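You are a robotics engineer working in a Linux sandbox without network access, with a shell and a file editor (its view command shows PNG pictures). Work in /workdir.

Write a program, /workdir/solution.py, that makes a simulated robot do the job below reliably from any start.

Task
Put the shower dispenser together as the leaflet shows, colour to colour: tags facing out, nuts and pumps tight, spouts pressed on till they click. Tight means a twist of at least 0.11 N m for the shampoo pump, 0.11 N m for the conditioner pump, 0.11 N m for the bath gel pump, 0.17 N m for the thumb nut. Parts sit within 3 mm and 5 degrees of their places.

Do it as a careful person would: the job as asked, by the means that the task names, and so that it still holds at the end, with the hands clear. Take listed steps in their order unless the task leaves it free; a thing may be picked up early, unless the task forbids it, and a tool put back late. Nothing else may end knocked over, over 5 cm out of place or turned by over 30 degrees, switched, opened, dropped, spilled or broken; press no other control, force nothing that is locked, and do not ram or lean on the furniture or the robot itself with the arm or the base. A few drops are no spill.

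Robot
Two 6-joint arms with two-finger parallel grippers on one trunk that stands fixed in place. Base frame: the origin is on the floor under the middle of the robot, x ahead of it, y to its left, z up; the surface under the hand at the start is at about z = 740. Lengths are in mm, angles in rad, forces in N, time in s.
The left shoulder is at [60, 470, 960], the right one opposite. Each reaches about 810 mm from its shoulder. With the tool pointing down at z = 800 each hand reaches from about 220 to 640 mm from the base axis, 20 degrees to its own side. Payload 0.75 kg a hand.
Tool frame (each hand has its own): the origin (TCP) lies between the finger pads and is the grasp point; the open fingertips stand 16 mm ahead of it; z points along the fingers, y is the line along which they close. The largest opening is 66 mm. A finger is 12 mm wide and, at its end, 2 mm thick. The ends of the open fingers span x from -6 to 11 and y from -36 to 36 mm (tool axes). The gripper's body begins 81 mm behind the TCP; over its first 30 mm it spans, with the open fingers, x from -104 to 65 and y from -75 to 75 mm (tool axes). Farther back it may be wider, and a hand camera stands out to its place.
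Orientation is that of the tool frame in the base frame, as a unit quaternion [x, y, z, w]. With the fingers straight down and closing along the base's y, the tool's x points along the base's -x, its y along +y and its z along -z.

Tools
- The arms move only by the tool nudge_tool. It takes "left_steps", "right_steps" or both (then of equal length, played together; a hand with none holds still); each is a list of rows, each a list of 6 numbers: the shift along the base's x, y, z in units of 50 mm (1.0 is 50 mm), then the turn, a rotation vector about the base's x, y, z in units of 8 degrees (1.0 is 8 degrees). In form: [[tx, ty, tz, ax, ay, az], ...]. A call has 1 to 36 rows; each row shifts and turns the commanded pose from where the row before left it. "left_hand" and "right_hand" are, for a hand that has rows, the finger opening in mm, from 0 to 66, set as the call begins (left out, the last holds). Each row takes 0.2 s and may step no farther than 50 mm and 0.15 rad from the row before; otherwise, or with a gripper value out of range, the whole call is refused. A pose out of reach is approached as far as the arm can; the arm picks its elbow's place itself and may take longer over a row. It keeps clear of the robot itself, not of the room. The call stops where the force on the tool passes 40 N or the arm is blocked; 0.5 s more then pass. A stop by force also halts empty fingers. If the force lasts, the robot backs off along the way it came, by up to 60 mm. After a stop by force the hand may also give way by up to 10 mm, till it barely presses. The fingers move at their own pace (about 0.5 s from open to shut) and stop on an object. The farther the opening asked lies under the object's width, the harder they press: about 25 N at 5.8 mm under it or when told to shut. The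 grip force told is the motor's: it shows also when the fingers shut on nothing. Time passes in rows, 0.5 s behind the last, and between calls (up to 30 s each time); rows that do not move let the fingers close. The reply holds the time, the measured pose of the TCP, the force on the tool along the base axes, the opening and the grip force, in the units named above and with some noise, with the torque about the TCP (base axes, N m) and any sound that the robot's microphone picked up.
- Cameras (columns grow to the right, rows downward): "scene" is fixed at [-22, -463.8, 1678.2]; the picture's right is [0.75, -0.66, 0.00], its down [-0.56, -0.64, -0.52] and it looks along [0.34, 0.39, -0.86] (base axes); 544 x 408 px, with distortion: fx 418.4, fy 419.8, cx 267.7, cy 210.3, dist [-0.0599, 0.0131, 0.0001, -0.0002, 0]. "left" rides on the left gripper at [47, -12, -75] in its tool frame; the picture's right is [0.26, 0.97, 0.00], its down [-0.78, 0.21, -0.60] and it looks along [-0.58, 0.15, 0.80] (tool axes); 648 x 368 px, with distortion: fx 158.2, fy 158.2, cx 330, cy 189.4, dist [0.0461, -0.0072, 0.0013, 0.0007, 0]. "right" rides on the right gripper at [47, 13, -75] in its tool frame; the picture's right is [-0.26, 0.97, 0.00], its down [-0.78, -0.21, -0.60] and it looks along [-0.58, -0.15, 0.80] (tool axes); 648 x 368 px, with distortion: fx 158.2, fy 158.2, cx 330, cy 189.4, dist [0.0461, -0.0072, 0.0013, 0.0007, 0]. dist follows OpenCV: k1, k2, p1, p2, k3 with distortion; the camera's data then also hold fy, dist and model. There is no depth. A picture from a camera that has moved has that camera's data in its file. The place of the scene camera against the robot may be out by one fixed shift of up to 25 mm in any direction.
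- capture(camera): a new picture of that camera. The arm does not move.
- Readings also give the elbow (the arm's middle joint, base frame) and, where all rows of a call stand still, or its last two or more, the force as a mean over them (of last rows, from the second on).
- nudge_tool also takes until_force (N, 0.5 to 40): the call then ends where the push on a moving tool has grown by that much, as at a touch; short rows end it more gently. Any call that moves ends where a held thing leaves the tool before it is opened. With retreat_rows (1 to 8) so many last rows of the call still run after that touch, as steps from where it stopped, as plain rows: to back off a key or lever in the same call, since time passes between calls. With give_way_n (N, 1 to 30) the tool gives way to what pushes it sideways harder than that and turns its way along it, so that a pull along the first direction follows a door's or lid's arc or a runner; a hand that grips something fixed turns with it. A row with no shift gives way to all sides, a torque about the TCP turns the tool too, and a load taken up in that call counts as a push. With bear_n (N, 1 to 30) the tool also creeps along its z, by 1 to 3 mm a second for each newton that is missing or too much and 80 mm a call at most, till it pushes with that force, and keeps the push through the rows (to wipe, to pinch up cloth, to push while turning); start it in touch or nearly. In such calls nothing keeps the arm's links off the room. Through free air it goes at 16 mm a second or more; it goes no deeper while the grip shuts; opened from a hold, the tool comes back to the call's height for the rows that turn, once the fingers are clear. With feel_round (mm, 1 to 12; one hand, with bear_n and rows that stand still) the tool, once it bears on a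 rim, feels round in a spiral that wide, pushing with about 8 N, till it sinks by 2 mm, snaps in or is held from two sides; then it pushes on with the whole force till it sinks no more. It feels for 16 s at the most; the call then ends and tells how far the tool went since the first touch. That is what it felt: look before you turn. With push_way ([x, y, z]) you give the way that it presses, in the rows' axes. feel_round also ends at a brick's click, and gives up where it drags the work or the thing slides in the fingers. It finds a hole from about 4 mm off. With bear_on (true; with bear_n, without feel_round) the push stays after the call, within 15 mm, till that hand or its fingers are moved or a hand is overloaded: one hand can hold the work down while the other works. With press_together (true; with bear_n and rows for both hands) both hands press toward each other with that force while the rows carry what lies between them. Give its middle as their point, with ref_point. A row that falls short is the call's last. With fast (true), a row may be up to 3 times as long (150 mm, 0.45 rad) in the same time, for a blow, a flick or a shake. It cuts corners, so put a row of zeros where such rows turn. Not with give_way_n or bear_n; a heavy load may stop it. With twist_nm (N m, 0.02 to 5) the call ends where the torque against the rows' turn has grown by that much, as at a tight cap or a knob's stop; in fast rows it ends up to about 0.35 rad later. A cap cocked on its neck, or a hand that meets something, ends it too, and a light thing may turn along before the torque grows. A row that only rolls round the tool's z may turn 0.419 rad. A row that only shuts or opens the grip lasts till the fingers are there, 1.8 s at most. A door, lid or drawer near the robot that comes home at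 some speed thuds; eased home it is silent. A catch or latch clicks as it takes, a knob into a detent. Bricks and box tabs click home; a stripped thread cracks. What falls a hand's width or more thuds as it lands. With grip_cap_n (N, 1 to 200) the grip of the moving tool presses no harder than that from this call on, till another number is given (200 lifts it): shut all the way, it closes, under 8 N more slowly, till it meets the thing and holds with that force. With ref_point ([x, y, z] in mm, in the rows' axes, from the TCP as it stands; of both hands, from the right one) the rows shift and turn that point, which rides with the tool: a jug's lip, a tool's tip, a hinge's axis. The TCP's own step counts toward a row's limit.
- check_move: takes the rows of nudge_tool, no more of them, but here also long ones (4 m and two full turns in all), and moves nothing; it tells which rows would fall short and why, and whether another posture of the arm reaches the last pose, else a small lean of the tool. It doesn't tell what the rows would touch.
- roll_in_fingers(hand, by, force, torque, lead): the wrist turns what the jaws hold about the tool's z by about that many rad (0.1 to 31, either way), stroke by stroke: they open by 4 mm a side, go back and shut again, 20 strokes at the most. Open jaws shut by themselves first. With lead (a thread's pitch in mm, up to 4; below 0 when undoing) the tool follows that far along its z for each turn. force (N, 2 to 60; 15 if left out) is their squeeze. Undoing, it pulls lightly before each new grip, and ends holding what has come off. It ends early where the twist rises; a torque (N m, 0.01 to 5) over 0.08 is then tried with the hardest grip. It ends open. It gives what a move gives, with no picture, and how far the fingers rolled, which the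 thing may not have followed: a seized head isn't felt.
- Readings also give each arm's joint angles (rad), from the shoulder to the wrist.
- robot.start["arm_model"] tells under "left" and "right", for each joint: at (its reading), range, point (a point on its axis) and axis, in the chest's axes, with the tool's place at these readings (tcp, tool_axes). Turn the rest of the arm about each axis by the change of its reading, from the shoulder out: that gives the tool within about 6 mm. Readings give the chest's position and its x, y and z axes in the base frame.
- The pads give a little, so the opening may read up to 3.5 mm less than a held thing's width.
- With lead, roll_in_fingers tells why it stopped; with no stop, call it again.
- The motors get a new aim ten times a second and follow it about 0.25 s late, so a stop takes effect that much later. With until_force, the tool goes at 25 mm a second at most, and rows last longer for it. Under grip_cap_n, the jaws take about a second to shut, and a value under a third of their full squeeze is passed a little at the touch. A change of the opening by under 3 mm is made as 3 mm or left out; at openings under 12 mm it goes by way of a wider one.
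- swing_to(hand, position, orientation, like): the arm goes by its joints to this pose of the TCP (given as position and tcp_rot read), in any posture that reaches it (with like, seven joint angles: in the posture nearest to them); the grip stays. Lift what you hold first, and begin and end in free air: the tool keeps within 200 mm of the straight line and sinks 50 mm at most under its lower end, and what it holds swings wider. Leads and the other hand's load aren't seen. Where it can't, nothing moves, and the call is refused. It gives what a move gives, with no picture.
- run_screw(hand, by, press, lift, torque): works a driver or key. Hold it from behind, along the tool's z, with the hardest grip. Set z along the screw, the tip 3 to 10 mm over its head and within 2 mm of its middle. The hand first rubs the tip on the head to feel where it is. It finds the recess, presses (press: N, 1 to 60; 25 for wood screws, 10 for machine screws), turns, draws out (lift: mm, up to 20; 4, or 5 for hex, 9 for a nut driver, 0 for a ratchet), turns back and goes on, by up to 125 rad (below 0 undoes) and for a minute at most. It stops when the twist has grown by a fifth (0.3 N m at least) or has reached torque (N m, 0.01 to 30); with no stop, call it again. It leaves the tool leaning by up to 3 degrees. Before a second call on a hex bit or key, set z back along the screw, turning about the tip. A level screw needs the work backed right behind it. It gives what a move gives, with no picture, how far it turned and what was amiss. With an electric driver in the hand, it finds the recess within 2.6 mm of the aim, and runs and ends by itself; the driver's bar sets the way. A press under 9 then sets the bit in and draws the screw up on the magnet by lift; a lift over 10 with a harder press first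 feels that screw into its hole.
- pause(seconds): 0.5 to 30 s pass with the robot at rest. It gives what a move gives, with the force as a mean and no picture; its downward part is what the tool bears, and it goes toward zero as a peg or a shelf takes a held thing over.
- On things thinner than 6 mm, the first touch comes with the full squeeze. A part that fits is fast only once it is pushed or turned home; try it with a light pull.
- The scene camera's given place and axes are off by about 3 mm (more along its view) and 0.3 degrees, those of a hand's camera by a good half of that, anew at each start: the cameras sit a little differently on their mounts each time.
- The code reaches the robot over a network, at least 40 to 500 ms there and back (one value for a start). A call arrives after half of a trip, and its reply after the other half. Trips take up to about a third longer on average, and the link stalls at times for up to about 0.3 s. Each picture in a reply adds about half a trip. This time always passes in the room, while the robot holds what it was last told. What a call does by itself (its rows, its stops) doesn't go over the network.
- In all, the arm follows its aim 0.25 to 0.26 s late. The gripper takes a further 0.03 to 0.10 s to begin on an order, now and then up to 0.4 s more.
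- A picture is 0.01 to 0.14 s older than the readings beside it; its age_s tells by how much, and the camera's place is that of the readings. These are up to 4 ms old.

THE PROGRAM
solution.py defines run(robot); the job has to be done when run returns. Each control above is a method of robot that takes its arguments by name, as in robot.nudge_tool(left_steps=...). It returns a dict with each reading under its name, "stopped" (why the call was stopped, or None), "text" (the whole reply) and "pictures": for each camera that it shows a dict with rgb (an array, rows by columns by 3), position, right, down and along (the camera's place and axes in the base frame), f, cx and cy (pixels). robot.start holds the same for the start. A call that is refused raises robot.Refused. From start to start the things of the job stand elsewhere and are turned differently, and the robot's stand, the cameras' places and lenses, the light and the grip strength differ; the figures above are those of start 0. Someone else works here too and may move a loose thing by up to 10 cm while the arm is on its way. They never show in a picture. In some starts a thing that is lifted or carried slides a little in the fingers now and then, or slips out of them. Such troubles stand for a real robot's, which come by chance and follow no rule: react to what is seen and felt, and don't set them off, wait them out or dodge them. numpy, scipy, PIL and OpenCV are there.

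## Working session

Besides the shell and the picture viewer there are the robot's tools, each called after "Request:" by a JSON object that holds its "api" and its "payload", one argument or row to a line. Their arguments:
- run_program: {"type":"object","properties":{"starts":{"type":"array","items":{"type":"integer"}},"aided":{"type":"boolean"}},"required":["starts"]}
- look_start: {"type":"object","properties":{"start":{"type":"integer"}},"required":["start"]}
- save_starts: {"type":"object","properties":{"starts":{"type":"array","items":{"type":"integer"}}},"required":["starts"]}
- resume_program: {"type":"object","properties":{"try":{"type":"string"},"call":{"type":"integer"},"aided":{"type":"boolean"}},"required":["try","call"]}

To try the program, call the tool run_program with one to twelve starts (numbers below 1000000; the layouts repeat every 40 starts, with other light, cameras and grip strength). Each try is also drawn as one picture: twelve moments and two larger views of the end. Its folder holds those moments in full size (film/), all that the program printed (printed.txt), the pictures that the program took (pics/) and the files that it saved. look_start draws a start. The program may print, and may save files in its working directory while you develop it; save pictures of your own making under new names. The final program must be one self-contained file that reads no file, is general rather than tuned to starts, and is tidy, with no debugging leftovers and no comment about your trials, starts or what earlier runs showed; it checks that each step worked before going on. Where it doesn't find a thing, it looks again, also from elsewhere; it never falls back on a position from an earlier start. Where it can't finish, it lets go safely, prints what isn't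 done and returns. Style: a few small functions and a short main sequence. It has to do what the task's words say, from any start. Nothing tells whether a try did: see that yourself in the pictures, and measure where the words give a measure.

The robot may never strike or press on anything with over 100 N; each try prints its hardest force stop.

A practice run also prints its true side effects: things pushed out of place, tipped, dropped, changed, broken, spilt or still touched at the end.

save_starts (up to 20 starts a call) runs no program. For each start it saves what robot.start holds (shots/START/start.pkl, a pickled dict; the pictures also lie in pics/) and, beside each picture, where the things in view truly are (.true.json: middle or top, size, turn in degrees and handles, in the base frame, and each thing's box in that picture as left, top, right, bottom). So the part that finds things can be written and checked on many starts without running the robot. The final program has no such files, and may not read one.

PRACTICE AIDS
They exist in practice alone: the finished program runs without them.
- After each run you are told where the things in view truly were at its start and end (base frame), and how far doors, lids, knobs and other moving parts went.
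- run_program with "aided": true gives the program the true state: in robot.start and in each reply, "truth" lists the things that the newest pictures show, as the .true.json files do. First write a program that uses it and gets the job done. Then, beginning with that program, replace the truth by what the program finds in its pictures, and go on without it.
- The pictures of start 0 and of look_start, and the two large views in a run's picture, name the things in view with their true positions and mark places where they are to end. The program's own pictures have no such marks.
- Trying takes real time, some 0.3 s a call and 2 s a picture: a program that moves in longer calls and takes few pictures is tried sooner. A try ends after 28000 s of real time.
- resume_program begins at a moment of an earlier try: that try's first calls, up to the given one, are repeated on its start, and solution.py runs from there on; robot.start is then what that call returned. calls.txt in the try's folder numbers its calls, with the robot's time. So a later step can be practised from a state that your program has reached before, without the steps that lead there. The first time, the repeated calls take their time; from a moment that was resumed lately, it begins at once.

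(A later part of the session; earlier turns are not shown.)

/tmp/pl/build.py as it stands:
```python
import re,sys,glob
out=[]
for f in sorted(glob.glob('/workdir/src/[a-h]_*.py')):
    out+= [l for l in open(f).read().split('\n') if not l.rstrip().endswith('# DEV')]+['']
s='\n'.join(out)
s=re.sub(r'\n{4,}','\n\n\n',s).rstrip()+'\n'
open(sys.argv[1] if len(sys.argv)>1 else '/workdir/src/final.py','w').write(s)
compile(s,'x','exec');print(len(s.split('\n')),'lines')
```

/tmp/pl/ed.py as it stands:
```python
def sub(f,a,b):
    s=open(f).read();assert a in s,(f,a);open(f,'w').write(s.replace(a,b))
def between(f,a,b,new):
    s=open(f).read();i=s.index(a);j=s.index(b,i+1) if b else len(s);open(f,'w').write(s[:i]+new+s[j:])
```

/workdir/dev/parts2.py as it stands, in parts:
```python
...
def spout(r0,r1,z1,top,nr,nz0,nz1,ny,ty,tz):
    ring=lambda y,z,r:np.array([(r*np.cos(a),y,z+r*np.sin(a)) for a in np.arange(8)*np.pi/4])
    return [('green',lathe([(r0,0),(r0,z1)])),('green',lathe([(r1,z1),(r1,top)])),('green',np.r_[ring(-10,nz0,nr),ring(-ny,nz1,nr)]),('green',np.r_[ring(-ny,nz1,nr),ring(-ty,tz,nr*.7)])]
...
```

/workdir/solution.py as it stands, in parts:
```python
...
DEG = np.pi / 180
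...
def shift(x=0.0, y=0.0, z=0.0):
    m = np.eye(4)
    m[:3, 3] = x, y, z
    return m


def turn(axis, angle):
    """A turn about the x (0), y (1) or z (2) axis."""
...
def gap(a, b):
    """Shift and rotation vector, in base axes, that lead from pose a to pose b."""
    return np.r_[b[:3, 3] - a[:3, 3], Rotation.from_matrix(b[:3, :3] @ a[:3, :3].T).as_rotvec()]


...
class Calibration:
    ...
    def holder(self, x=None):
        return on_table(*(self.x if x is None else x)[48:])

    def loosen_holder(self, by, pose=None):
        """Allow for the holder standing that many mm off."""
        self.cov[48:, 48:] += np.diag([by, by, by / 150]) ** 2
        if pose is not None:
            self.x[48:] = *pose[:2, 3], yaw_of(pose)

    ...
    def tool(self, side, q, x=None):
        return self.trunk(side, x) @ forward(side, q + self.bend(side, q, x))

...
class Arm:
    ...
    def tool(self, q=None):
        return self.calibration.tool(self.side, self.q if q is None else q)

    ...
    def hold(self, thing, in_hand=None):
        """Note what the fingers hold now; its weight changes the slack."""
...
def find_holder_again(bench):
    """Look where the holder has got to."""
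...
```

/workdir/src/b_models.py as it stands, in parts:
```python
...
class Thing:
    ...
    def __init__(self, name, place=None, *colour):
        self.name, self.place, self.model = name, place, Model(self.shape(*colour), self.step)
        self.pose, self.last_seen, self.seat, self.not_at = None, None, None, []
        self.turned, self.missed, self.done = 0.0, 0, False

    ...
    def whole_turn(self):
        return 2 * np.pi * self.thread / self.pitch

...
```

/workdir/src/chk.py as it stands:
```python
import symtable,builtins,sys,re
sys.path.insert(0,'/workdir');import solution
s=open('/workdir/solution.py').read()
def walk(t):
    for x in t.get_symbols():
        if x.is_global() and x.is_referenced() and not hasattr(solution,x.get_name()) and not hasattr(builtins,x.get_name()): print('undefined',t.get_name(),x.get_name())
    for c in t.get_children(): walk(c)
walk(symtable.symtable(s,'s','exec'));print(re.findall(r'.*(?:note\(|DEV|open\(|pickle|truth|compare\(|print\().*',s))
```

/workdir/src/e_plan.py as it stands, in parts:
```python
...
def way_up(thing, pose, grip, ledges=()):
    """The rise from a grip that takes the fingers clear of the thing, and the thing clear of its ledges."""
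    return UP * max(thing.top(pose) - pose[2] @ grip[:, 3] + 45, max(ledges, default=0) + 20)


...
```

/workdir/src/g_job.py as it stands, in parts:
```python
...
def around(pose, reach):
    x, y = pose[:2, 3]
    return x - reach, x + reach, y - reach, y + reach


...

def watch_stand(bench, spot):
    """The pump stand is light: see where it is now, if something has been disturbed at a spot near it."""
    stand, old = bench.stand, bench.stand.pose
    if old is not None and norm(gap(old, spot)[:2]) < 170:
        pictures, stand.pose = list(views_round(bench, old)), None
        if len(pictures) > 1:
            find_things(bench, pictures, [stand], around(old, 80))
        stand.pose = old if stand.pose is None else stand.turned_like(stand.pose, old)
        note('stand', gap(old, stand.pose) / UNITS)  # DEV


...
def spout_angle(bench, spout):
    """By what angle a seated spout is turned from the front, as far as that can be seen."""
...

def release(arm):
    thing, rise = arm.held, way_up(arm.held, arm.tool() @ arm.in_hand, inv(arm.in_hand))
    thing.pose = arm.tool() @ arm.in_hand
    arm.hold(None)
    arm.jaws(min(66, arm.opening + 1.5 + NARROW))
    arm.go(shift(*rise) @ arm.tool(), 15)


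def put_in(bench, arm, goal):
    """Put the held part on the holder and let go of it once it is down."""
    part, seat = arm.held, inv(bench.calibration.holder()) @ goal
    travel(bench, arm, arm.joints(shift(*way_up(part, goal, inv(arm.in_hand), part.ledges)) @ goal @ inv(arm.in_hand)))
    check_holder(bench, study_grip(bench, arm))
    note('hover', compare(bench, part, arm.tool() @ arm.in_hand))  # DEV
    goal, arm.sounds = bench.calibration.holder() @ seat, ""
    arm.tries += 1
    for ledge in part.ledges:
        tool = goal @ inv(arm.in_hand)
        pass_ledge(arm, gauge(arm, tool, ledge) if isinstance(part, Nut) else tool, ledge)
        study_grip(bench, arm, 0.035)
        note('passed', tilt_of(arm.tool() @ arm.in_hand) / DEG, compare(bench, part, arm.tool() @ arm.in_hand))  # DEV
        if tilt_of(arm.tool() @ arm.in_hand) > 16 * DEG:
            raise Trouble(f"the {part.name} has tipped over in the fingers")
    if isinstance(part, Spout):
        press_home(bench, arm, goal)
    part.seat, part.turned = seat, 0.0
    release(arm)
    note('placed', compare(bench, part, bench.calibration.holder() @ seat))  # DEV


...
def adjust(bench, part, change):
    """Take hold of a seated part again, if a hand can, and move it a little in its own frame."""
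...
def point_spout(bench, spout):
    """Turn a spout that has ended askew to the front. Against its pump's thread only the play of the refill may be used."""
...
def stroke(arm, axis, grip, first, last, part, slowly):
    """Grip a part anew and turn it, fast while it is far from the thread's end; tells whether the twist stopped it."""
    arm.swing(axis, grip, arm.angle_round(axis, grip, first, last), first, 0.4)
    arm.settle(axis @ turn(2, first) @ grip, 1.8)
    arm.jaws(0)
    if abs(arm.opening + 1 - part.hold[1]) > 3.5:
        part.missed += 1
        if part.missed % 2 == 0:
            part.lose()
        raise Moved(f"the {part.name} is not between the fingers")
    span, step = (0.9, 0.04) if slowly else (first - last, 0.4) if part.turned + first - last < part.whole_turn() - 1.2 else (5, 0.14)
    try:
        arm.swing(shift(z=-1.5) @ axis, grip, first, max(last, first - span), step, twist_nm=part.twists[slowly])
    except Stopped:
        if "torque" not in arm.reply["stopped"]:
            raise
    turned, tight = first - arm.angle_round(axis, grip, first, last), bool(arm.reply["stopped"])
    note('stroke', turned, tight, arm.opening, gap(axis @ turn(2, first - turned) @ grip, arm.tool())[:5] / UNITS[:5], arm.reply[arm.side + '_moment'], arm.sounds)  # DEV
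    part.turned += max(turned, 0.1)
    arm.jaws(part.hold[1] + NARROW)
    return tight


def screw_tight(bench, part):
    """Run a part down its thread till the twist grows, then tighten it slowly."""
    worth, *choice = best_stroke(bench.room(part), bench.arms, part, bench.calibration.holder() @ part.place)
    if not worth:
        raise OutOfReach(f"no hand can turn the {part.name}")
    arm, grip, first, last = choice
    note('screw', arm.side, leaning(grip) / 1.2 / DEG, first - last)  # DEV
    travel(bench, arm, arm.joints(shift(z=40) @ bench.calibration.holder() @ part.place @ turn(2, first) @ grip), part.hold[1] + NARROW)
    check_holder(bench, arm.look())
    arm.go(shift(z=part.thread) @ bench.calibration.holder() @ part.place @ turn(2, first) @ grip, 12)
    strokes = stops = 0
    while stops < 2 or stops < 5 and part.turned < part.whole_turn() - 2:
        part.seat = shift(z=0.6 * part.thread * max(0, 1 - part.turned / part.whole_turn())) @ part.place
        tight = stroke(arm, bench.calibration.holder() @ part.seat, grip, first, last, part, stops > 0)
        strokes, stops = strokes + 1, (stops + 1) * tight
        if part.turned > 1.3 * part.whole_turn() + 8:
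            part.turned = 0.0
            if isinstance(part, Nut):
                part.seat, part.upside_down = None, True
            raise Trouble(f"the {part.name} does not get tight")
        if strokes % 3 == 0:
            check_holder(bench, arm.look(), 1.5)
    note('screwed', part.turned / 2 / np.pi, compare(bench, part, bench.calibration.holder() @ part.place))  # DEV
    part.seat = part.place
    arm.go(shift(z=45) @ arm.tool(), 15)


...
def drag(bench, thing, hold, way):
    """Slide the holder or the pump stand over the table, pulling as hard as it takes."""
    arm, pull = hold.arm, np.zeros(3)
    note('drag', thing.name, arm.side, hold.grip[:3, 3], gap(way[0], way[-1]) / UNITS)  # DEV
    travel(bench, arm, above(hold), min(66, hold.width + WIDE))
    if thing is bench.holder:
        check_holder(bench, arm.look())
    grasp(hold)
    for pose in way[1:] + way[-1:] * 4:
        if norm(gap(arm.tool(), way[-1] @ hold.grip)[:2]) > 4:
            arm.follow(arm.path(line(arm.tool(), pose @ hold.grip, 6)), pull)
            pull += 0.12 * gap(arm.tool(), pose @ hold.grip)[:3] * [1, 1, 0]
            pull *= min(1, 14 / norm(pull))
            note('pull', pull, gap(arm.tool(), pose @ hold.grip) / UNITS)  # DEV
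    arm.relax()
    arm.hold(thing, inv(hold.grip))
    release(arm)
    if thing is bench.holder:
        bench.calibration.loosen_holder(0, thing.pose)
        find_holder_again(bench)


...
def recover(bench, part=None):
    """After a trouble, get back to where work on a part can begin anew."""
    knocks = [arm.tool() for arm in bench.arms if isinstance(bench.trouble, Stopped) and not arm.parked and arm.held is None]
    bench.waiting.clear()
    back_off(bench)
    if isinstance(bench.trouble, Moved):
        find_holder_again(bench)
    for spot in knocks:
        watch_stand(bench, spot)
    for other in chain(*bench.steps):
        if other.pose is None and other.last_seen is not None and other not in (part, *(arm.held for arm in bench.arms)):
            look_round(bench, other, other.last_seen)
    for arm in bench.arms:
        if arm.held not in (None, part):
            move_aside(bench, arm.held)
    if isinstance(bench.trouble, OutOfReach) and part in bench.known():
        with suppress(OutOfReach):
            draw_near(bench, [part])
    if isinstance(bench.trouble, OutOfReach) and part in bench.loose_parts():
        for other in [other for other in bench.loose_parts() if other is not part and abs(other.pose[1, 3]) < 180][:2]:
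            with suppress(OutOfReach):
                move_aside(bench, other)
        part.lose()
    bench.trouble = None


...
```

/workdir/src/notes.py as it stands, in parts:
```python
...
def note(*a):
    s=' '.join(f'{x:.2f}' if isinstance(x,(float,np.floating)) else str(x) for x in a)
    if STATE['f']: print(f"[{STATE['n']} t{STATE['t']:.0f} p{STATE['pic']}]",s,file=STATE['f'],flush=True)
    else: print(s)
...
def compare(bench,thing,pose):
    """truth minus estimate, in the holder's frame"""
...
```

```bash
cd /workdir/src; cat d_arm.py; grep -n "def best_stroke" -A32 e_plan.py; grep -n "def remoteness" -A16 e_plan.py
```

```text
from c_vision import *  # DEV

# ---------------------------------------------------------------- calibration and arm control


JITTER = np.array([1.2, 1.8, 2.5, 2.5, 3, 3.5]) / 1000
STIFFNESS = np.array([43, 265, 227, 78, 37, 10.4]) * 1000


class Trouble(Exception):
    """A step that did not work."""


class Stopped(Trouble):
    """A move that the robot ended early."""


class Moved(Trouble):
    """The holder has been moved."""


class OutOfReach(Trouble):
    """A step for which there is no room."""


class Calibration:
    """Kalman filter over what the joint readings hide, with the holder as its landmark.

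    For each arm: six joint offsets, six droops under weight, the camera's shift and turn on its
    mount and the shoulder's on the trunk. Then the holder's x, y and yaw.
    """

    PART = {"left": slice(0, 24), "right": slice(24, 48)}

    def __init__(self):
        arm = np.r_[np.array([1.2, 1.2, 1.2, 2.5, 1.5, 2.5]) * DEG, np.array([0, 0.05, 0.1, 0.3, 0.3, 0]) * DEG,
                    1.7, 1.7, 2.4, [0.2 * DEG] * 3, 3, 3, 2, [0.3 * DEG] * 3]
        self.x = np.zeros(51)
        self.cov = np.diag(np.r_[arm, arm, 0, 0, 0] ** 2)

    def state(self, side, x=None):
        return (self.x if x is None else x)[self.PART[side]].reshape(4, 6)

    def holder(self, x=None):
        return on_table(*(self.x if x is None else x)[48:])

    def loosen_holder(self, by, pose=None):
        """Allow for the holder standing that many mm off."""
        self.cov[48:, 48:] += np.diag([by, by, by / 150]) ** 2
        if pose is not None:
            self.x[48:] = *pose[:2, 3], yaw_of(pose)

    def bend(self, side, q, x=None):
        offsets, droops = self.state(side, x)[:2]
        return offsets + droops * weight_torque(q)

    def trunk(self, side, x=None):
        return shift(*SHOULDER[side]) @ pose_of(self.state(side, x)[3]) @ shift(*-SHOULDER[side])

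    def tool(self, side, q, x=None):
        return self.trunk(side, x) @ forward(side, q + self.bend(side, q, x))

    def mount(self, arm, x=None):
        return arm.mount @ pose_of(self.state(arm.side, x)[2])

    def camera(self, picture, x=None):
        return self.tool(picture.arm.side, picture.q, x) @ self.mount(picture.arm, x)

    def loosen_joints(self, side):
        """Allow for what the model misses from one posture to the next."""
        offsets = np.arange(6) + self.PART[side].start
        self.cov[offsets, offsets] += (0.05 * DEG) ** 2

    def learn(self, expected, fit):
        """Take in a fit in the camera's frame; expected(x) is the pose that a state foretells for it.

        A miss that is too large to be the arm's is put down to the holder having been moved.
        """
        def miss(x):
            return six_of(inv(fit.pose) @ expected(x))
        noise = inv(fit.information + np.eye(6) * 1e-6) * 3 + np.diag(np.r_[[0.3] * 3, [0.1 * DEG] * 3] ** 2)
        x = self.x
        for _ in range(3):
            now = miss(x)
            slopes = np.array([(miss(x + e * 1e-5) - now) / 1e-5 for e in np.eye(len(x))]).T
            if x is self.x: surprise = now @ inv(slopes @ self.cov @ slopes.T + noise) @ now  # DEV
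            if x is self.x and now @ inv(slopes @ self.cov @ slopes.T + noise) @ now > 35:
                self.loosen_holder(norm(now * [1, 1, 0, 0, 0, 150]))
            gain = self.cov @ slopes.T @ inv(slopes @ self.cov @ slopes.T + noise)
            x = self.x - gain @ (now + slopes @ (self.x - x))
        note('learn', fit.share, fit.count, 'before', miss(self.x) / UNITS, 'holder', x[48:] / [1, 1, DEG], 'chi', round(surprise))  # DEV
        self.x, self.cov = x, self.cov - gain @ slopes @ self.cov


class Arm:
    """Moves one arm through joint angles, allowing for the slack that friction leaves in each joint."""

    def __init__(self, robot, side, calibration):
        self.robot, self.side, self.calibration = robot, side, calibration
        self.sounds, self.held, self.in_hand, self.parked = "", None, None, False
        self.take(robot.start)
        self.slack, self.slack_cov = np.ones((6, 2)), np.array([np.diag([0, 0.2]) ** 2] * 6)
        self.start_anew()
        self.mount = inv(forward(side, self.q)) @ Picture(robot.start["pictures"][side]).given
        self.pictures = 0

    def start_anew(self):
        """The robot has made the measured pose its commanded one."""
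        self.aim, self.heading, self.slack[:, 0] = self.q + self.sag(self.q), np.zeros(6), 0
        self.slack_cov[:, 0, 0] += 0.003 ** 2
        self.bare_slack = self.slack.copy()

    def take(self, reply):
        side = self.side
        q = np.delete(reply[side + "_joint angles"], 2) * ([1] * 6 if side == "right" else [-1, 1, 1, -1, 1, -1])
        read = shift(*reply[side + "_position"])
        read[:3, :3] = Rotation.from_quat(reply[side + "_tcp_rot"]).as_matrix()
        fine = inverse(side, moved(read, gap(read, forward(side, q)) * [0, 0, 0, 0.5, 0.5, 0.5]))
        self.q = q if fine is None or abs(fine - q).max() > 0.05 else fine
        self.opening, self.grip = reply[side + "_gripper_width"], reply[side + "_grasp_force"]
        self.reply, self.sounds = reply, self.sounds + str(reply.get("heard") or "")

    def tool(self, q=None):
        return self.calibration.tool(self.side, self.q if q is None else q)

    def joints(self, tool, margin=0.03):
        """The joint readings at which the tool truly has this pose; None where it cannot."""
        q = inverse(self.side, inv(self.calibration.trunk(self.side)) @ tool)
        if q is not None:
            q = q - self.calibration.bend(self.side, q - self.calibration.state(self.side)[0])
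            if np.all((q > JOINT_LOW + margin) & (q < JOINT_HIGH - margin)):
                return q
        return None

    def path(self, tools):
        """Joint readings for some poses; the arm waits out those that it cannot reach."""
        path = [self.q]
        for tool in tools:
            q = self.joints(tool, -0.03)
            path.append(path[-1] if q is None else q)
        return path[1:]

    def play(self, q):
        return ([2.2, 10.5, 7.5, 2, 3.5, 3] + [0, 1.25, 0, 3, 3, 0] * abs(weight_torque(q))) / 1000

    def sag(self, q):
        return [0, -3.3, -1.2, -5, -5, 0] * weight_torque(q) / 1000

    def aim_for(self, q):
        return q + self.sag(q) + self.slack[:, 0] + self.slack[:, 1] * self.heading * self.play(q)

    def send(self, aims, opening=None, **options):
        rows = []
        for a, b in zip([self.aim, *aims], aims):
            step = gap(forward(self.side, a), forward(self.side, b))
            only_rolls = abs(b - a)[:5].max() < 1e-6
            n = int(max(norm(step[:3]) / 49, norm(step[3:]) / (0.41 if only_rolls else 0.147))) + 1
            rows += [(step / n / [50, 50, 50, 8 * DEG, 8 * DEG, 8 * DEG]).tolist()] * n
        if opening is not None:
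            options[self.side + "_hand"] = float(opening)
        for i in range(0, len(rows), 36):
            self.take(self.robot.nudge_tool(**{self.side + "_steps": rows[i:i + 36]}, **options))
            if self.reply["stopped"]:
                note('STOPPED', self.reply["stopped"])  # DEV
                self.start_anew()
                raise Stopped(f"the {self.side} arm was stopped: {self.reply['stopped']}")
        self.aim = np.array(aims[-1])
        if any(key.startswith(self.side + " hand out of reach") for key in self.reply):
            raise Trouble(f"the {self.side} arm fell short")

    def short_of(self, q):
        """How far the tool stands beside or above where it would be at some joint readings."""
        x, y, z = gap(self.tool(q), self.tool())[:3]
        return norm([x, y, max(z, 0)])

    def follow(self, path, push=None, **options):
        """Go through joint readings, one a row: in touch with a push (N), or in free air, which tells more about the slack."""
        start, aims = self.q, []
        for a, b, force in zip([start, *path], path, np.broadcast_to(0 if push is None else push, (len(path), 3))):
            self.heading = np.where(abs(b - a) > 2e-4, np.sign(b - a), self.heading)
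            aims.append(self.aim_for(b) + force @ jacobian(self.side, b)[:3] / STIFFNESS)
        self.send(aims + aims[-1:], **options)
        if push is None:
            if self.short_of(path[-1]) > 12:
                self.send([self.aim] * 2)
                note('late', gap(self.tool(path[-1]), self.tool()) / UNITS)  # DEV
            if self.short_of(path[-1]) > 20:
                self.relax()
                raise Stopped(f"the {self.side} arm was held up")
            travel = min(abs(self.q - start).max(), 0.5)
            for j, (lag, play) in enumerate(zip(self.aim - self.q - self.sag(self.q), self.play(self.q))):
                cov = self.slack_cov[j] + np.diag([play * 0.15, 0.03]) ** 2 * (travel + 0.05)
                h = np.array([1, self.heading[j] * play])
                gain = cov @ h / (h @ cov @ h + JITTER[j] ** 2)
                self.slack[j] += gain * (lag - h @ self.slack[j])
                self.slack_cov[j] = cov - np.outer(gain, h @ cov)

    def sweep(self, a, b, step=42.0, straight=False):
        """Joint readings from a to b, evenly spaced in the joints or along the tool's straight way."""
        if straight:
            path = [self.joints(tool, -0.03) for tool in line(self.tool(a), self.tool(b), step)]
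            return None if any(q is None for q in path) or abs(np.diff([a, *path], axis=0)).max() > 0.3 else path
        tools = [forward(self.side, a + (b - a) * t) for t in np.linspace(0, 1, 7)]
        fastest = max(max(norm(g[:3]), norm(g[3:]) * 330) for g in map(gap, tools, tools[1:])) * 6
        return list(np.linspace(a, b, int(fastest / step) + 2)[1:])

    def go(self, goal, step=25.0, push=None):
        """Go straight to a pose; with a push (N), bear down with that much at the end."""
        path = self.path(line(self.tool(), goal, step))
        self.follow(path, None if push is None else np.linspace(0, -push * UP, len(path) + 1)[1:])

    def settle(self, goal, within=0.8, tries=4):
        """Correct till the tool is that near to a pose."""
        for k in range(tries):
            miss = gap(self.tool(), goal)
            if norm(miss * [1, 1, 0.4, 30, 30, 30]) < within:
                break
            self.go(goal)
        note('settle', k, gap(self.tool(), goal) / [1, 1, 1, DEG, DEG, DEG])  # DEV

    def swing(self, axis, grip, first, last, step, **options):
        """Carry a grip round the z of `axis` from one angle to another."""
        path, aims = self.path([axis @ turn(2, a) @ grip for a in np.linspace(first, last, int(abs(last - first) / step) + 2)]), []
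        for a, b in zip(path, path[1:]):
            self.heading = np.clip((b - a) / step / 0.02, -1, 1)
            aims.append(self.aim_for(b))
        self.send(aims, **options)

    def angle_round(self, axis, grip, first, last):
        """At which angle of a swing the tool stands."""
        angles = np.linspace(first, last, 25)
        paths = [(self.joints(axis @ turn(2, a) @ grip, -0.1), a) for a in angles]
        near = min((norm(q - self.q), a) for q, a in paths if q is not None)[1]
        return near + yaw_of(inv(axis @ turn(2, near)) @ self.tool() @ inv(grip))

    def outward(self):
        """The level directions away from the shoulder and round it."""
        out = unit((self.tool()[:3, 3] - SHOULDER[self.side]) * [1, 1, 0])
        return out, np.cross(UP, out)

    def rake(self, tool, size, rock):
        """Bear down and zigzag across a pose, away from the shoulder: that way the joints leave the hand free to drop."""
        (out, aside), phases = self.outward(), np.r_[0, 0, np.linspace(0, 7 * np.pi, 29)]
        path = self.path([moved(tool, [*size * ((a / 10 - 1) * out + np.sin(a) * aside), 0, 0, rock * np.sin(a * 4 / 7)]) for a in phases])
        self.follow(path, 0.3 * (out + np.outer(np.cos(phases), aside)) - 3 * UP)

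    def hold(self, thing, in_hand=None):
        """Note what the fingers hold now; its weight changes the slack."""
        self.held, self.in_hand, self.held_width, self.tries = thing, in_hand, self.opening, 0
        if thing is None:
            self.slack = self.bare_slack
        else:
            self.bare_slack = self.slack.copy()
            self.slack_cov[1:5, 0, 0] += 0.004 ** 2 * isinstance(thing, (Refill, Plate))

    def relax(self, opening=None):
        """Stop pushing any way."""
        self.heading = np.zeros(6)
        self.send([self.aim_for(self.q)] * 2, opening)

    def jaws(self, opening):
        """Open or shut the fingers, and wait till they are there."""
        if opening:
            self.relax(opening)
        else:
            self.send([self.aim] * 2, 0)
        for _ in range(3):
            if self.grip < 12 if opening == 0 else abs(self.opening - opening) > 3:
                self.send([self.aim])

    def look(self):
        picture = Picture(self.robot.capture(camera=self.side)["pictures"][self.side])
        self.pictures += 1
        mount = inv(forward(self.side, self.q)) @ picture.given
        self.mount = moved(self.mount, gap(self.mount, mount) / self.pictures)
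        self.q = inverse(self.side, picture.given @ inv(self.mount))
        picture.arm, picture.q = self, self.q
        picture.screens = [(fingers(round(self.opening)), inv(self.calibration.mount(self)))]
        return picture
285:def best_stroke(room, arms, thing, place):
286-    """How to turn a part on its thread with the least ado: (worth, arm, grip, first angle, last angle)."""
287-    height, width = thing.hold
288-    angles, best = np.arange(-24, 25) * 15 * DEG, (0,)
289-    for lean, arm in product(range(0, 61, 6), arms):
290-        grip = shift(z=height + 3 * ramp(lean, 0, 30)) @ tool_down(0, lean * DEG) @ shift(z=-PADS[2, 3])
291-        low, last = None, None
292-        for angle in angles if best[0] < (6 if lean < 12 else 3.2) / (1 + lean / 40) else ():
293-            tool = place @ turn(2, angle) @ grip
294-            q = arm.joints(tool) if room.strain(arm, tool, width + NARROW, 30 * UP) < 8 else None
295-            low = angle if q is None or last is None or abs(q - last).max() > 0.6 else max(low, angle - 5.5)
296-            last = q
297-            best = max(best, ((angle - low) / (1 + lean / 40), arm, grip, angle, low), key=itemgetter(0))
298-    return best
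299-
300-
301-# ---------------------------------------------------------------- making room
302-
303-
304-AWKWARD = 11.0
305-FOOTPRINT = np.array(list(product(np.linspace(-145, 145, 25), np.linspace(-55, 55, 10), [5.0])))
306-
307-
308-def covered(poses, part):
309-    """Whether one of some things lies on a part."""
310-    return Room(poses).distance(load_points(part, shift(z=12) @ part.pose)).min() == 0
311-
312-
313-def take_cost(arms, poses, part):
314-    """How awkward it is to take a part from among some other things."""
315-    if covered([(thing, pose) for thing, pose in poses if isinstance(thing, Pump)], part):
316-        return 50.0
317-    return next(takes(Room(poses), fresh_holds(arms, part), part, part.pose), [99.0])[0]
330:def remoteness(pose, parts):
331-    """How badly the places of some parts lie for the hands, with the holder at a pose. The plate is hard to hand over."""
332-    total = max(0, 270 - apply(pose, FOOTPRINT)[:, 0].min()) / 10
333-    for part in parts:
334-        far = [norm((pose @ part.place)[:2, 3] - shoulder[:2]) for shoulder in SHOULDER.values()]
335-        if isinstance(part, Plate) or len(parts) == 1:
336-            total += np.interp(far[int(part.pose[1, 3] < 0)], [560, 630, 1000], [0, 8, 160])
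337-        else:
338-            total += max(0, min(far) - 575) / (8 if isinstance(part, Nut) else 25)
339-    return total
340-
341-
342-def in_the_way(parts, way):
343-    """Those of some loose parts that the holder meets on a way, or comes too close to at its end."""
344-    passed, reached = (cKDTree(np.vstack([apply(pose, FOOTPRINT)[:, :2] for pose in poses])) for poses in (way, way[-1:]))
345-    spots = {part: load_points(part, part.pose)[::4, :2] for part in parts}
346-    return [part for part in parts if passed.query(spots[part])[0].min() < 7 or len(way) > 1 and reached.query(spots[part])[0].min() < 18]
```

```bash
cd /workdir/src; sed -n 372,398p g_job.py; grep -n "def way_up" -B12 -A14 e_plan.py; grep -n "def ways_up" -A12 e_plan.py; sed -n 348,392p e_plan.py; grep -n "def strain" -A22 e_plan.py
```

```text
def adjust(bench, part, change):
    """Take hold of a seated part again, if a hand can, and move it a little in its own frame."""
    for hold in islice(takes(bench.room(part), usual_holds(bench.arms, part), part, part.pose), 1):
        arm = hold.arm
        travel(bench, arm, above(hold), hold.width + WIDE)
        grasp(hold)
        arm.go(part.pose @ change @ inv(part.pose) @ arm.tool(), 5, 1)
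        arm.jaws(hold.width + NARROW)
        arm.go(shift(*hold.way) @ arm.tool(), 15)


def point_spout(bench, spout):
    """Turn a spout that has ended askew to the front. Against its pump's thread only the play of the refill may be used."""
    angle = spout_angle(bench, spout)
    note('spout angle', angle / DEG, compare(bench, spout, spout.pose))  # DEV
    if abs(angle) > 4.2 * DEG:
        adjust(bench, spout, turn(2, np.clip(-0.65 * angle, -7 * DEG, 3.5 * DEG)))
        angle = spout_angle(bench, spout)
    if abs(angle) > 5 * DEG:
        print(f"Not done: the {spout.name} looks {abs(angle) / DEG:.0f} degrees askew.")


def right_tags(bench):
    """Stand a tag upright again if the work has shaken it into leaning in its clip."""
    for tag in bench.steps[0]:
        for _ in range(3):
            if not (lean := tag.done and tag_lean(bench, tag)):
171-    ways = (out + middle + into[::-1] for middle, ((_, out), (_, into)) in product(([], [home(arm, 400)], [home(arm)]), ways))
172-    stops = next(filter(clear, ways), None) or wander(arm, trees, clear, tries)
173-    return stops and [q for a, b in zip(stops, stops[1:]) for q in leg(tuple(a), tuple(b))[1:]]
174-
175-
176-# ---------------------------------------------------------------- choosing hand and grip
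177-
178-Hold = namedtuple("Hold", "cost arm grip width pose way then", defaults=[None] * 3)
179-SET_DOWN = 6.5
180-WIDE, NARROW = 16, 10
181-
182-
183:def way_up(thing, pose, grip, ledges=()):
184-    """The rise from a grip that takes the fingers clear of the thing, and the thing clear of its ledges."""
185-    return UP * max(thing.top(pose) - pose[2] @ grip[:, 3] + 45, max(ledges, default=0) + 20)
186-
187-
188-def ranked(room, holds, spare):
189-    """Those of some holds that an open hand can come to, each with its strain added, the cheapest first."""
190-    queue = [(hold.cost + leaning(hold.pose @ hold.grip) + 0.4, False, k) for k, hold in enumerate(holds)]
191-    heapify(queue)
192-    while queue:
193-        cost, final, k = heappop(queue)
194-        hold = holds[k]
195-        if final:
196-            yield hold._replace(cost=cost)
197-        else:
112:def ways_up(arm, q):
113-    """Stops that lead from some joint readings up into free air, ever higher."""
114-    yield [q]
115-    tool = forward(arm.side, q)
116-    for height in (45, 100, 170, 250):
117-        wrist = tool[:3, 3] - tool[:3, 2] * HAND - SHOULDER[arm.side] + height * UP
118-        inward = min(0, np.sqrt(max(598 ** 2 - wrist[2] ** 2, 150 ** 2)) - norm(wrist[:2])) * unit(wrist[:2])
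119-        stop = inverse(arm.side, shift(*inward, height) @ tool)
120-        if stop is not None and abs(stop - q).max() < 1.8:
121-            yield [q, np.clip(stop, JOINT_LOW + 0.03, JOINT_HIGH - 0.03)]
122-
123-
124-def wander(arm, trees, clear, tries):

def pulls(room, arms, holder, parts):
    """Ways to drag the holder, the best for fitting some parts first: (cost, hold, poses on the way)."""
    fixed = Room([(thing, pose) for thing, pose in room.poses if isinstance(thing, (Fixture, Plate))])
    free = min(14, fixed.distance(apply(holder.pose, FOOTPRINT)).min() - 1)
    loose = [thing for thing, _ in room.poses if thing.place is not None and thing.seat is None]
    holds = {(hold.arm, round(hold.grip[0, 3] / 100)): hold for hold in list(takes(room, all_holds(arms, holder), holder, holder.pose))[::-1]}
    queue = []
    for length, angle, hold in product((30, 60, 90, 130, 180), range(0, 360, 20), holds.values()):
        way = dragged(holder.pose, hold.grip[:3, 3], apply(turn(2, angle * DEG), (length, 0, 0)))
        if apply(way[-1], FOOTPRINT)[:, 0].min() > room.edge + 30:
            heappush(queue, (remoteness(way[-1], parts) + 3 + length / 150 + hold.cost / 5, False, len(queue), hold, way))
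    while queue:
        cost, final, k, hold, way = heappop(queue)
        if final:
            yield cost, hold, way
        elif all(fixed.distance(apply(pose, FOOTPRINT)).min() > free for pose in way) and can_drag(room, holder, hold, way):
            heappush(queue, (cost + 3 * len(in_the_way(loose, way)), True, k, hold, way))


def can_drag(room, thing, hold, way):
    """Whether a hand can go along with a thing and what sits on it."""
    def then(step):
        return Room([(other, step @ pose if other is thing or thing.seat is not None and other.seat is not None else pose) for other, pose in room.poses])
    return all(then(pose @ inv(way[0])).strain(hold.arm, pose @ hold.grip, hold.width + NARROW, hold.way) < 9 for pose in way[:0:-3])


def slides(room, arms, stand, goals):
    """For those of some poses to which a hand can slide the pump stand: (hold, poses on the way)."""
    holds = list(islice(takes(room, all_holds(arms, stand), stand, stand.pose), 30))
    for way in ([stand.pose, *line(stand.pose, goal, 12)] for goal in goals):
        yield from islice(((hold, way) for hold in holds if can_drag(room, stand, hold, way)), 1)


def stand_shifts(room, arms, stand, part):
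    """Ways to slide the pump stand aside, so that a part is easier to take: (cost, hold, poses on the way)."""
    others = [(thing, pose) for thing, pose in room.poses if thing not in (stand, part)]
    around, found = Room([*others, (part, part.pose)]), []
    goals = [moved(stand.first_pose, [*apply(turn(2, angle * DEG), (length, 0, 0)), 0, 0, yaw * DEG])
             for (length, yaw), angle in product(((35, 0), (35, 18), (35, -18), (75, 0), (120, 0)), range(0, 360, 30))]
    for hold, way in slides(room, arms, stand, goals):
        touches = [(around.distance(load_points(stand, pose)) < 4).sum() for pose in way]
        cost = max(touches) - touches[0] + norm(gap(stand.first_pose, way[-1]) * [1, 1, 0, 0, 0, 100]) / 20
        found.append((take_cost(arms, [*others, (stand, way[-1])], part) + cost, hold, way))
    return sorted(found, key=itemgetter(0))
82:    def strain(self, arm, tool, opening, way):
83-        """What speaks against coming to a tool pose from `way` off; infinite where it cannot be done."""
84-        if not in_reach(arm, tool):
85-            return np.inf
86-        key = (arm.side, opening, (np.r_[tool.ravel(), way].round(2) + 0.0).tobytes())
87-        if key not in self.strains:
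88-            self.strains[key], path, free = np.inf, [], np.inf
89-            for offset in (0 * way, way / 2, way, -3 * UP):
90-                path.append(arm.joints(shift(*offset) @ tool, MARGIN))
91-                if path[-1] is None or abs(path[-1] - path[0]).max() > 1.0:
92-                    return np.inf
93-            for q in path[:3]:
94-                free = min(free, self.clearance(arm, q, opening))
95-                if free < 2.5:
96-                    return np.inf
97-            _, _, elbow, _, wrist, _ = np.min(path, 0)
98-            stretch = np.maximum(0, [path[0][1] - 1.1, 0.95 - path[0][2], 0.75 - elbow, 0.6 - wrist]) @ [40, 5, 8, 6]
99-            self.strains[key] = 12 / free + stretch + 0.15 * abs(path[0][[3, 5]]).sum() + leaning(tool)
100-        return self.strains[key]
101-
102-
103-def load_points(thing, pose):
104-    return apply(pose, thing.model.points[::max(1, len(thing.model.points) // 250)])
```

```bash
cd /workdir/src; cat > e.py <<'E'
from ed import *
sub('b_models.py','self.turned, self.missed, self.done = 0.0, 0, False','self.turned, self.raised, self.missed, self.done = 0.0, 0.0, 0, False')
sub('g_job.py','''        part.missed += 1
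        if part.missed % 2 == 0:
''','''        part.missed += 1
        part.raised = np.clip(part.raised + 1.5 * np.sign(arm.opening + 1 - part.hold[1]), -1.5, 3)
        if part.missed % (2 if part.turned < 0.4 * part.whole_turn() else 6) == 0:
''')
sub('g_job.py','''    arm, grip, first, last = choice
''','''    arm, grip, first, last = choice
    grip = shift(z=part.raised) @ grip
''')
sub('g_job.py','part.seat, part.turned = seat, 0.0','part.seat, part.turned, part.raised = seat, 0.0, 0.0')
between('g_job.py','def point_spout','    if abs(angle) > 5 * DEG:','''def point_spout(bench, spout):
    """Turn a spout that has ended askew to the front, by small steps, so that its pump stays tight."""
    angle = spout_angle(bench, spout)
    note('spout angle', angle / DEG, compare(bench, spout, spout.pose))  # DEV
    for play in np.arange(4) * 1.5 * DEG:
        if abs(angle) < 4.2 * DEG:
            return
        adjust(bench, spout, turn(2, -np.sign(angle) * min(9 * DEG, 0.65 * abs(angle) + play)))
        angle = spout_angle(bench, spout)
''')
sub('g_job.py','''def release(arm):
    thing, rise = arm.held, way_up(arm.held, arm.tool() @ arm.in_hand, inv(arm.in_hand))
    thing.pose = arm.tool() @ arm.in_hand
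''','''def release(arm, way=None):
    """Let go of the held thing and leave it by some way, else straight up."""
    thing, pose = arm.held, arm.tool() @ arm.in_hand
    thing.pose, rise = pose, way_up(thing, pose, inv(arm.in_hand)) if way is None else way
''')
sub('g_job.py','''    release(arm)
    if thing is bench.holder:
        bench.calibration.loosen_holder(0, thing.pose)
        find_holder_again(bench)
''','''    if thing is bench.holder:
        release(arm)
        bench.calibration.loosen_holder(0, thing.pose)
        find_holder_again(bench)
    else:
        release(arm, hold.way)
        watch_stand(bench, thing.pose)
''')
sub('g_job.py','norm(gap(old, spot)[:2]) < 170:','norm(gap(old, spot)[:2]) < reach:')
sub('g_job.py','def watch_stand(bench, spot):','def watch_stand(bench, spot, reach=170):')
sub('g_job.py','''    for spot in knocks:
        watch_stand(bench, spot)
''','''    for spot in knocks:
        watch_stand(bench, spot, 300)
''')
sub('g_job.py','around(old, 80))','around(old, 150))')
sub('g_job.py','''    if isinstance(bench.trouble, Moved):
        find_holder_again(bench)
''','''    if isinstance(bench.trouble, Moved) or knocks and bench.holder.seat is not None:
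        find_holder_again(bench)
''')
E
python3 e.py; python3 build.py /workdir/solution.py; python3 chk.py; sed -n 196,232p e_plan.py; d=$(ls -d /workdir/tries/*060*/*337* /workdir/*/060*337* 2>/dev/null | head -1); echo $d; ls /workdir | head -30; cat t_337.py
```

```text
2467 lines
undefined top self
undefined top pose
['        print(f"Not done: the {spout.name} looks {abs(angle) / DEG:.0f} degrees askew.")', '            print(f"Trouble: {trouble}.")', '        print(f"Stopped: {trouble}. Not done:", ", ".join(part.name for part in chain(*bench.steps) if not part.done))', '            print(f"Not tidied up: {trouble}.")']
            yield hold._replace(cost=cost)
        else:
            strain = room.strain(hold.arm, hold.pose @ hold.grip, min(66, hold.width + spare), hold.way)
            if strain < np.inf:
                heappush(queue, (hold.cost + strain, True, k))


def all_holds(arms, thing):
    return [Hold(cost, arm, grip, width) for (cost, grip, width), arm in product(thing.grips, arms)]


def fresh_holds(arms, thing):
    """All holds of a thing; those like one that has been chosen again and again cost more."""
    def repeats(hold):
        return sum(old.arm is hold.arm and norm((old.grip - hold.grip)[:3, :3]) < 0.5 for old in thing.tried)
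    return [hold._replace(cost=hold.cost + 1.5 * max(0, repeats(hold) - 1)) for hold in all_holds(arms, thing)]


def takes(room, holds, thing, pose):
    """Those of the holds by which a thing can be taken from a pose, from above or along the fingers.

    A grip is made a little shallower where the fingertips would meet what the thing lies on.
    """
    pose = shift(z=max(0, TABLE - thing.bottom(pose))) @ pose
    options = []
    for hold, askew in product(holds, (0, *thing.askew) if thing.top(pose) < TABLE + 90 else [0]):
        tool = pose @ hold.grip @ PADS @ turn(0, askew * DEG) @ inv(PADS)
        if tool[2, 2] < -0.5 and in_reach(hold.arm, tool):
            half = min(66, hold.width + WIDE) / 2 + 2.5
            tips = apply(tool, box(-4, 9, -half, half, 16, 16)[::2]) + np.arange(thing.shallow + 1)[:, None, None] * UP
            free = np.minimum(room.distance(tips.reshape(-1, 3), cap=2).reshape(-1, 4), tips[:, :, 2] - TABLE).min(1)
            for rise in np.flatnonzero(free > 0.9)[:1]:
                grip = inv(pose) @ shift(z=rise) @ pose @ hold.grip
                first = Hold(hold.cost + rise ** 2 / 16 + abs(askew) / 4, hold.arm, grip, hold.width, shift(z=rise) @ tool @ inv(grip), way_up(thing, pose, grip))
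                options += [first] + [first._replace(cost=first.cost + 2, way=10 * UP - 55 * tool[:3, 2])] * int(tool[2, 2] > -0.95)
    return ranked(room, options, WIDE)

/workdir/runs/060_start337
dev
old
pics
runs
shots
solution.py
src
start0
view
from t_sa import *
import pickle,glob,os
m=shift(47,13,-75);m[:3,:3]=np.array([[-.26,.97,0],[-.78,-.21,-.6],[-.58,-.15,.8]]).T
for s,ks in ((337,[404]),(340,[int(os.path.basename(f).split('_')[0]) for f in sorted(glob.glob('/workdir/runs/060_start340/pics/[89]??_right.png'))][:22])):
  for k in ks:
    p=pic(f'/workdir/runs/060_start{s}',k);t=p.given@inv(m);print(s,k,t[:3,3].round(),'z',t[:3,2].round(2),inverse('right',t))
f=glob.glob('/workdir/shots/*/start.pkl')[0];a=pickle.load(open(f,'rb'))['arm_model']['right'];print([j['range'] for j in (a['joints'] if 'joints' in a else [])] or list(a))
for f in glob.glob('/workdir/runs/05*/notes.txt'):
    for l in open(f):
        if 'not between' in l:
            d=f.split('/')[-2];L=notes.load(int(d[:3]),d.split('start')[1]);n=int(l[1:].split()[0]);e=[x for x in L if x['n']==n][-1];side='left' if 'left_steps' in e['kw'] else 'right';print(d,l[:70].strip(),e['r'][side+'_gripper_width'],e['r'][side+'_grasp_force'])
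```

```bash
cd /workdir/runs/060_start337; ls; head -20 printed.txt | cut -c1-200; wc -l calls.txt; grep -n -i "reach\|stop" calls.txt | head -8 | cut -c1-400; sed -n 398,432p calls.txt | cut -c1-260; grep -rh "out of reach" /workdir/runs/*/notes.txt /workdir/runs/*/printed.txt 2>/dev/null | cut -c1-300 | head -5; grep -n "JOINT_LOW\b.*=\|JOINT_HIGH.*=\|^MARGIN" /workdir/src/a_kin.py /workdir/src/e_plan.py | head; grep -l "fell short" /workdir/runs/*/notes.txt /workdir/runs/*/printed.txt
```

```text
calls.txt
film
film.png
pics
printed.txt
solution.py
Trouble: the bath gel refill does not go in.
Trouble: the bath gel refill does not go in.
Trouble: the left arm was stopped: stopped in row 5 (left hand): the held thing left the tool; the commanded pose is now the measured one.
Trouble: the right arm fell short.
Trouble: the right arm fell short.
Trouble: the right arm was stopped: stopped in row 30 (right hand): the force on the tool passed its limit at 40 N (the readings are from after the stop); the commanded pose is now the measured one.
Trouble: the right arm was stopped: stopped in row 5 (right hand): the force on the tool passed its limit at 53 N (the readings are from after the stop); the commanded pose is now the measured one.
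Trouble: the right arm was stopped: stopped in row 2 (right hand): the force on the tool passed its limit at 40 N (the readings are from after the stop); the commanded pose is now the measured one.
Trouble: the right arm was stopped: stopped in row 3 (right hand): the force on the tool passed its limit at 40 N (the readings are from after the stop); the commanded pose is now the measured one.
Trouble: the right arm was stopped: stopped in row 3 (right hand): the force on the tool passed its limit at 40 N (the readings are from after the stop); the commanded pose is now the measured one.
Trouble: the right arm was stopped: stopped in row 3 (right hand): the force on the tool passed its limit at 42 N (the readings are from after the stop); the commanded pose is now the measured one.
Trouble: the right arm was stopped: stopped in row 3 (right hand): the force on the tool passed its limit at 47 N (the readings are from after the stop); the commanded pose is now the measured one.
Trouble: the right arm was stopped: stopped in row 3 (right hand): the force on the tool passed its limit at 48 N (the readings are from after the stop); the commanded pose is now the measured one.
Stopped: the right arm was stopped: stopped in row 3 (right hand): the force on the tool passed its limit at 48 N (the readings are from after the stop); the commanded pose is now the measured one. No
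Trouble: the right arm was stopped: stopped in row 3 (right hand): the force on the tool passed its limit at 45 N (the readings are from after the stop); the commanded pose is now the measured one.
Trouble: the right arm was stopped: stopped in row 2 (right hand): the force on the tool passed its limit at 44 N (the readings are from after the stop); the commanded pose is now the measured one.
Trouble: the right arm was stopped: stopped in row 4 (right hand): the force on the tool passed its limit at 42 N (the readings are from after the stop); the commanded pose is now the measured one.
Trouble: the right arm was stopped: stopped in row 4 (right hand): the force on the tool passed its limit at 40 N (the readings are from after the stop); the commanded pose is now the measured one.
Trouble: the right arm was stopped: stopped in row 4 (right hand): the force on the tool passed its limit at 47 N (the readings are from after the stop); the commanded pose is now the measured one.
Trouble: the right arm was stopped: stopped in row 4 (right hand): the force on the tool passed its limit at 46 N (the readings are from after the stop); the commanded pose is now the measured one.
466 calls.txt
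398 794.0 s nudge_tool
399 795.6 s nudge_tool
400 813.1 s nudge_tool
401 814.7 s nudge_tool
402 831.4 s nudge_tool
403 833.0 s nudge_tool
404 856.8 s nudge_tool
405 858.4 s nudge_tool
406 880.8 s nudge_tool
407 882.4 s nudge_tool
408 904.0 s nudge_tool
409 905.1 s nudge_tool
410 906.0 s nudge_tool
411 907.6 s nudge_tool
412 930.0 s nudge_tool
413 931.6 s nudge_tool
414 957.1 s nudge_tool
415 958.8 s nudge_tool
416 982.5 s nudge_tool
417 984.1 s nudge_tool
418 1008.6 s nudge_tool
419 1010.2 s nudge_tool
420 1033.6 s nudge_tool
421 1035.2 s nudge_tool
422 1059.6 s nudge_tool
423 1061.2 s nudge_tool
424 1085.9 s nudge_tool
425 1087.5 s nudge_tool
426 1111.0 s nudge_tool
427 1112.6 s nudge_tool
428 1135.1 s nudge_tool
429 1136.7 s nudge_tool
430 1160.3 s nudge_tool
431 1161.9 s nudge_tool
432 1183.6 s nudge_tool
/workdir/src/a_kin.py:104:JOINT_LOW = np.array([-3.054, -1.815, CRANK + 0.17, -3.054, 0.17, -3.054])
/workdir/src/a_kin.py:105:JOINT_HIGH = np.array([3.054, 1.2217, 2.75, 3.054, 2.199, 3.054])
/workdir/runs/060_start336/printed.txt
/workdir/runs/060_start337/printed.txt
/workdir/runs/060_start340/printed.txt
```

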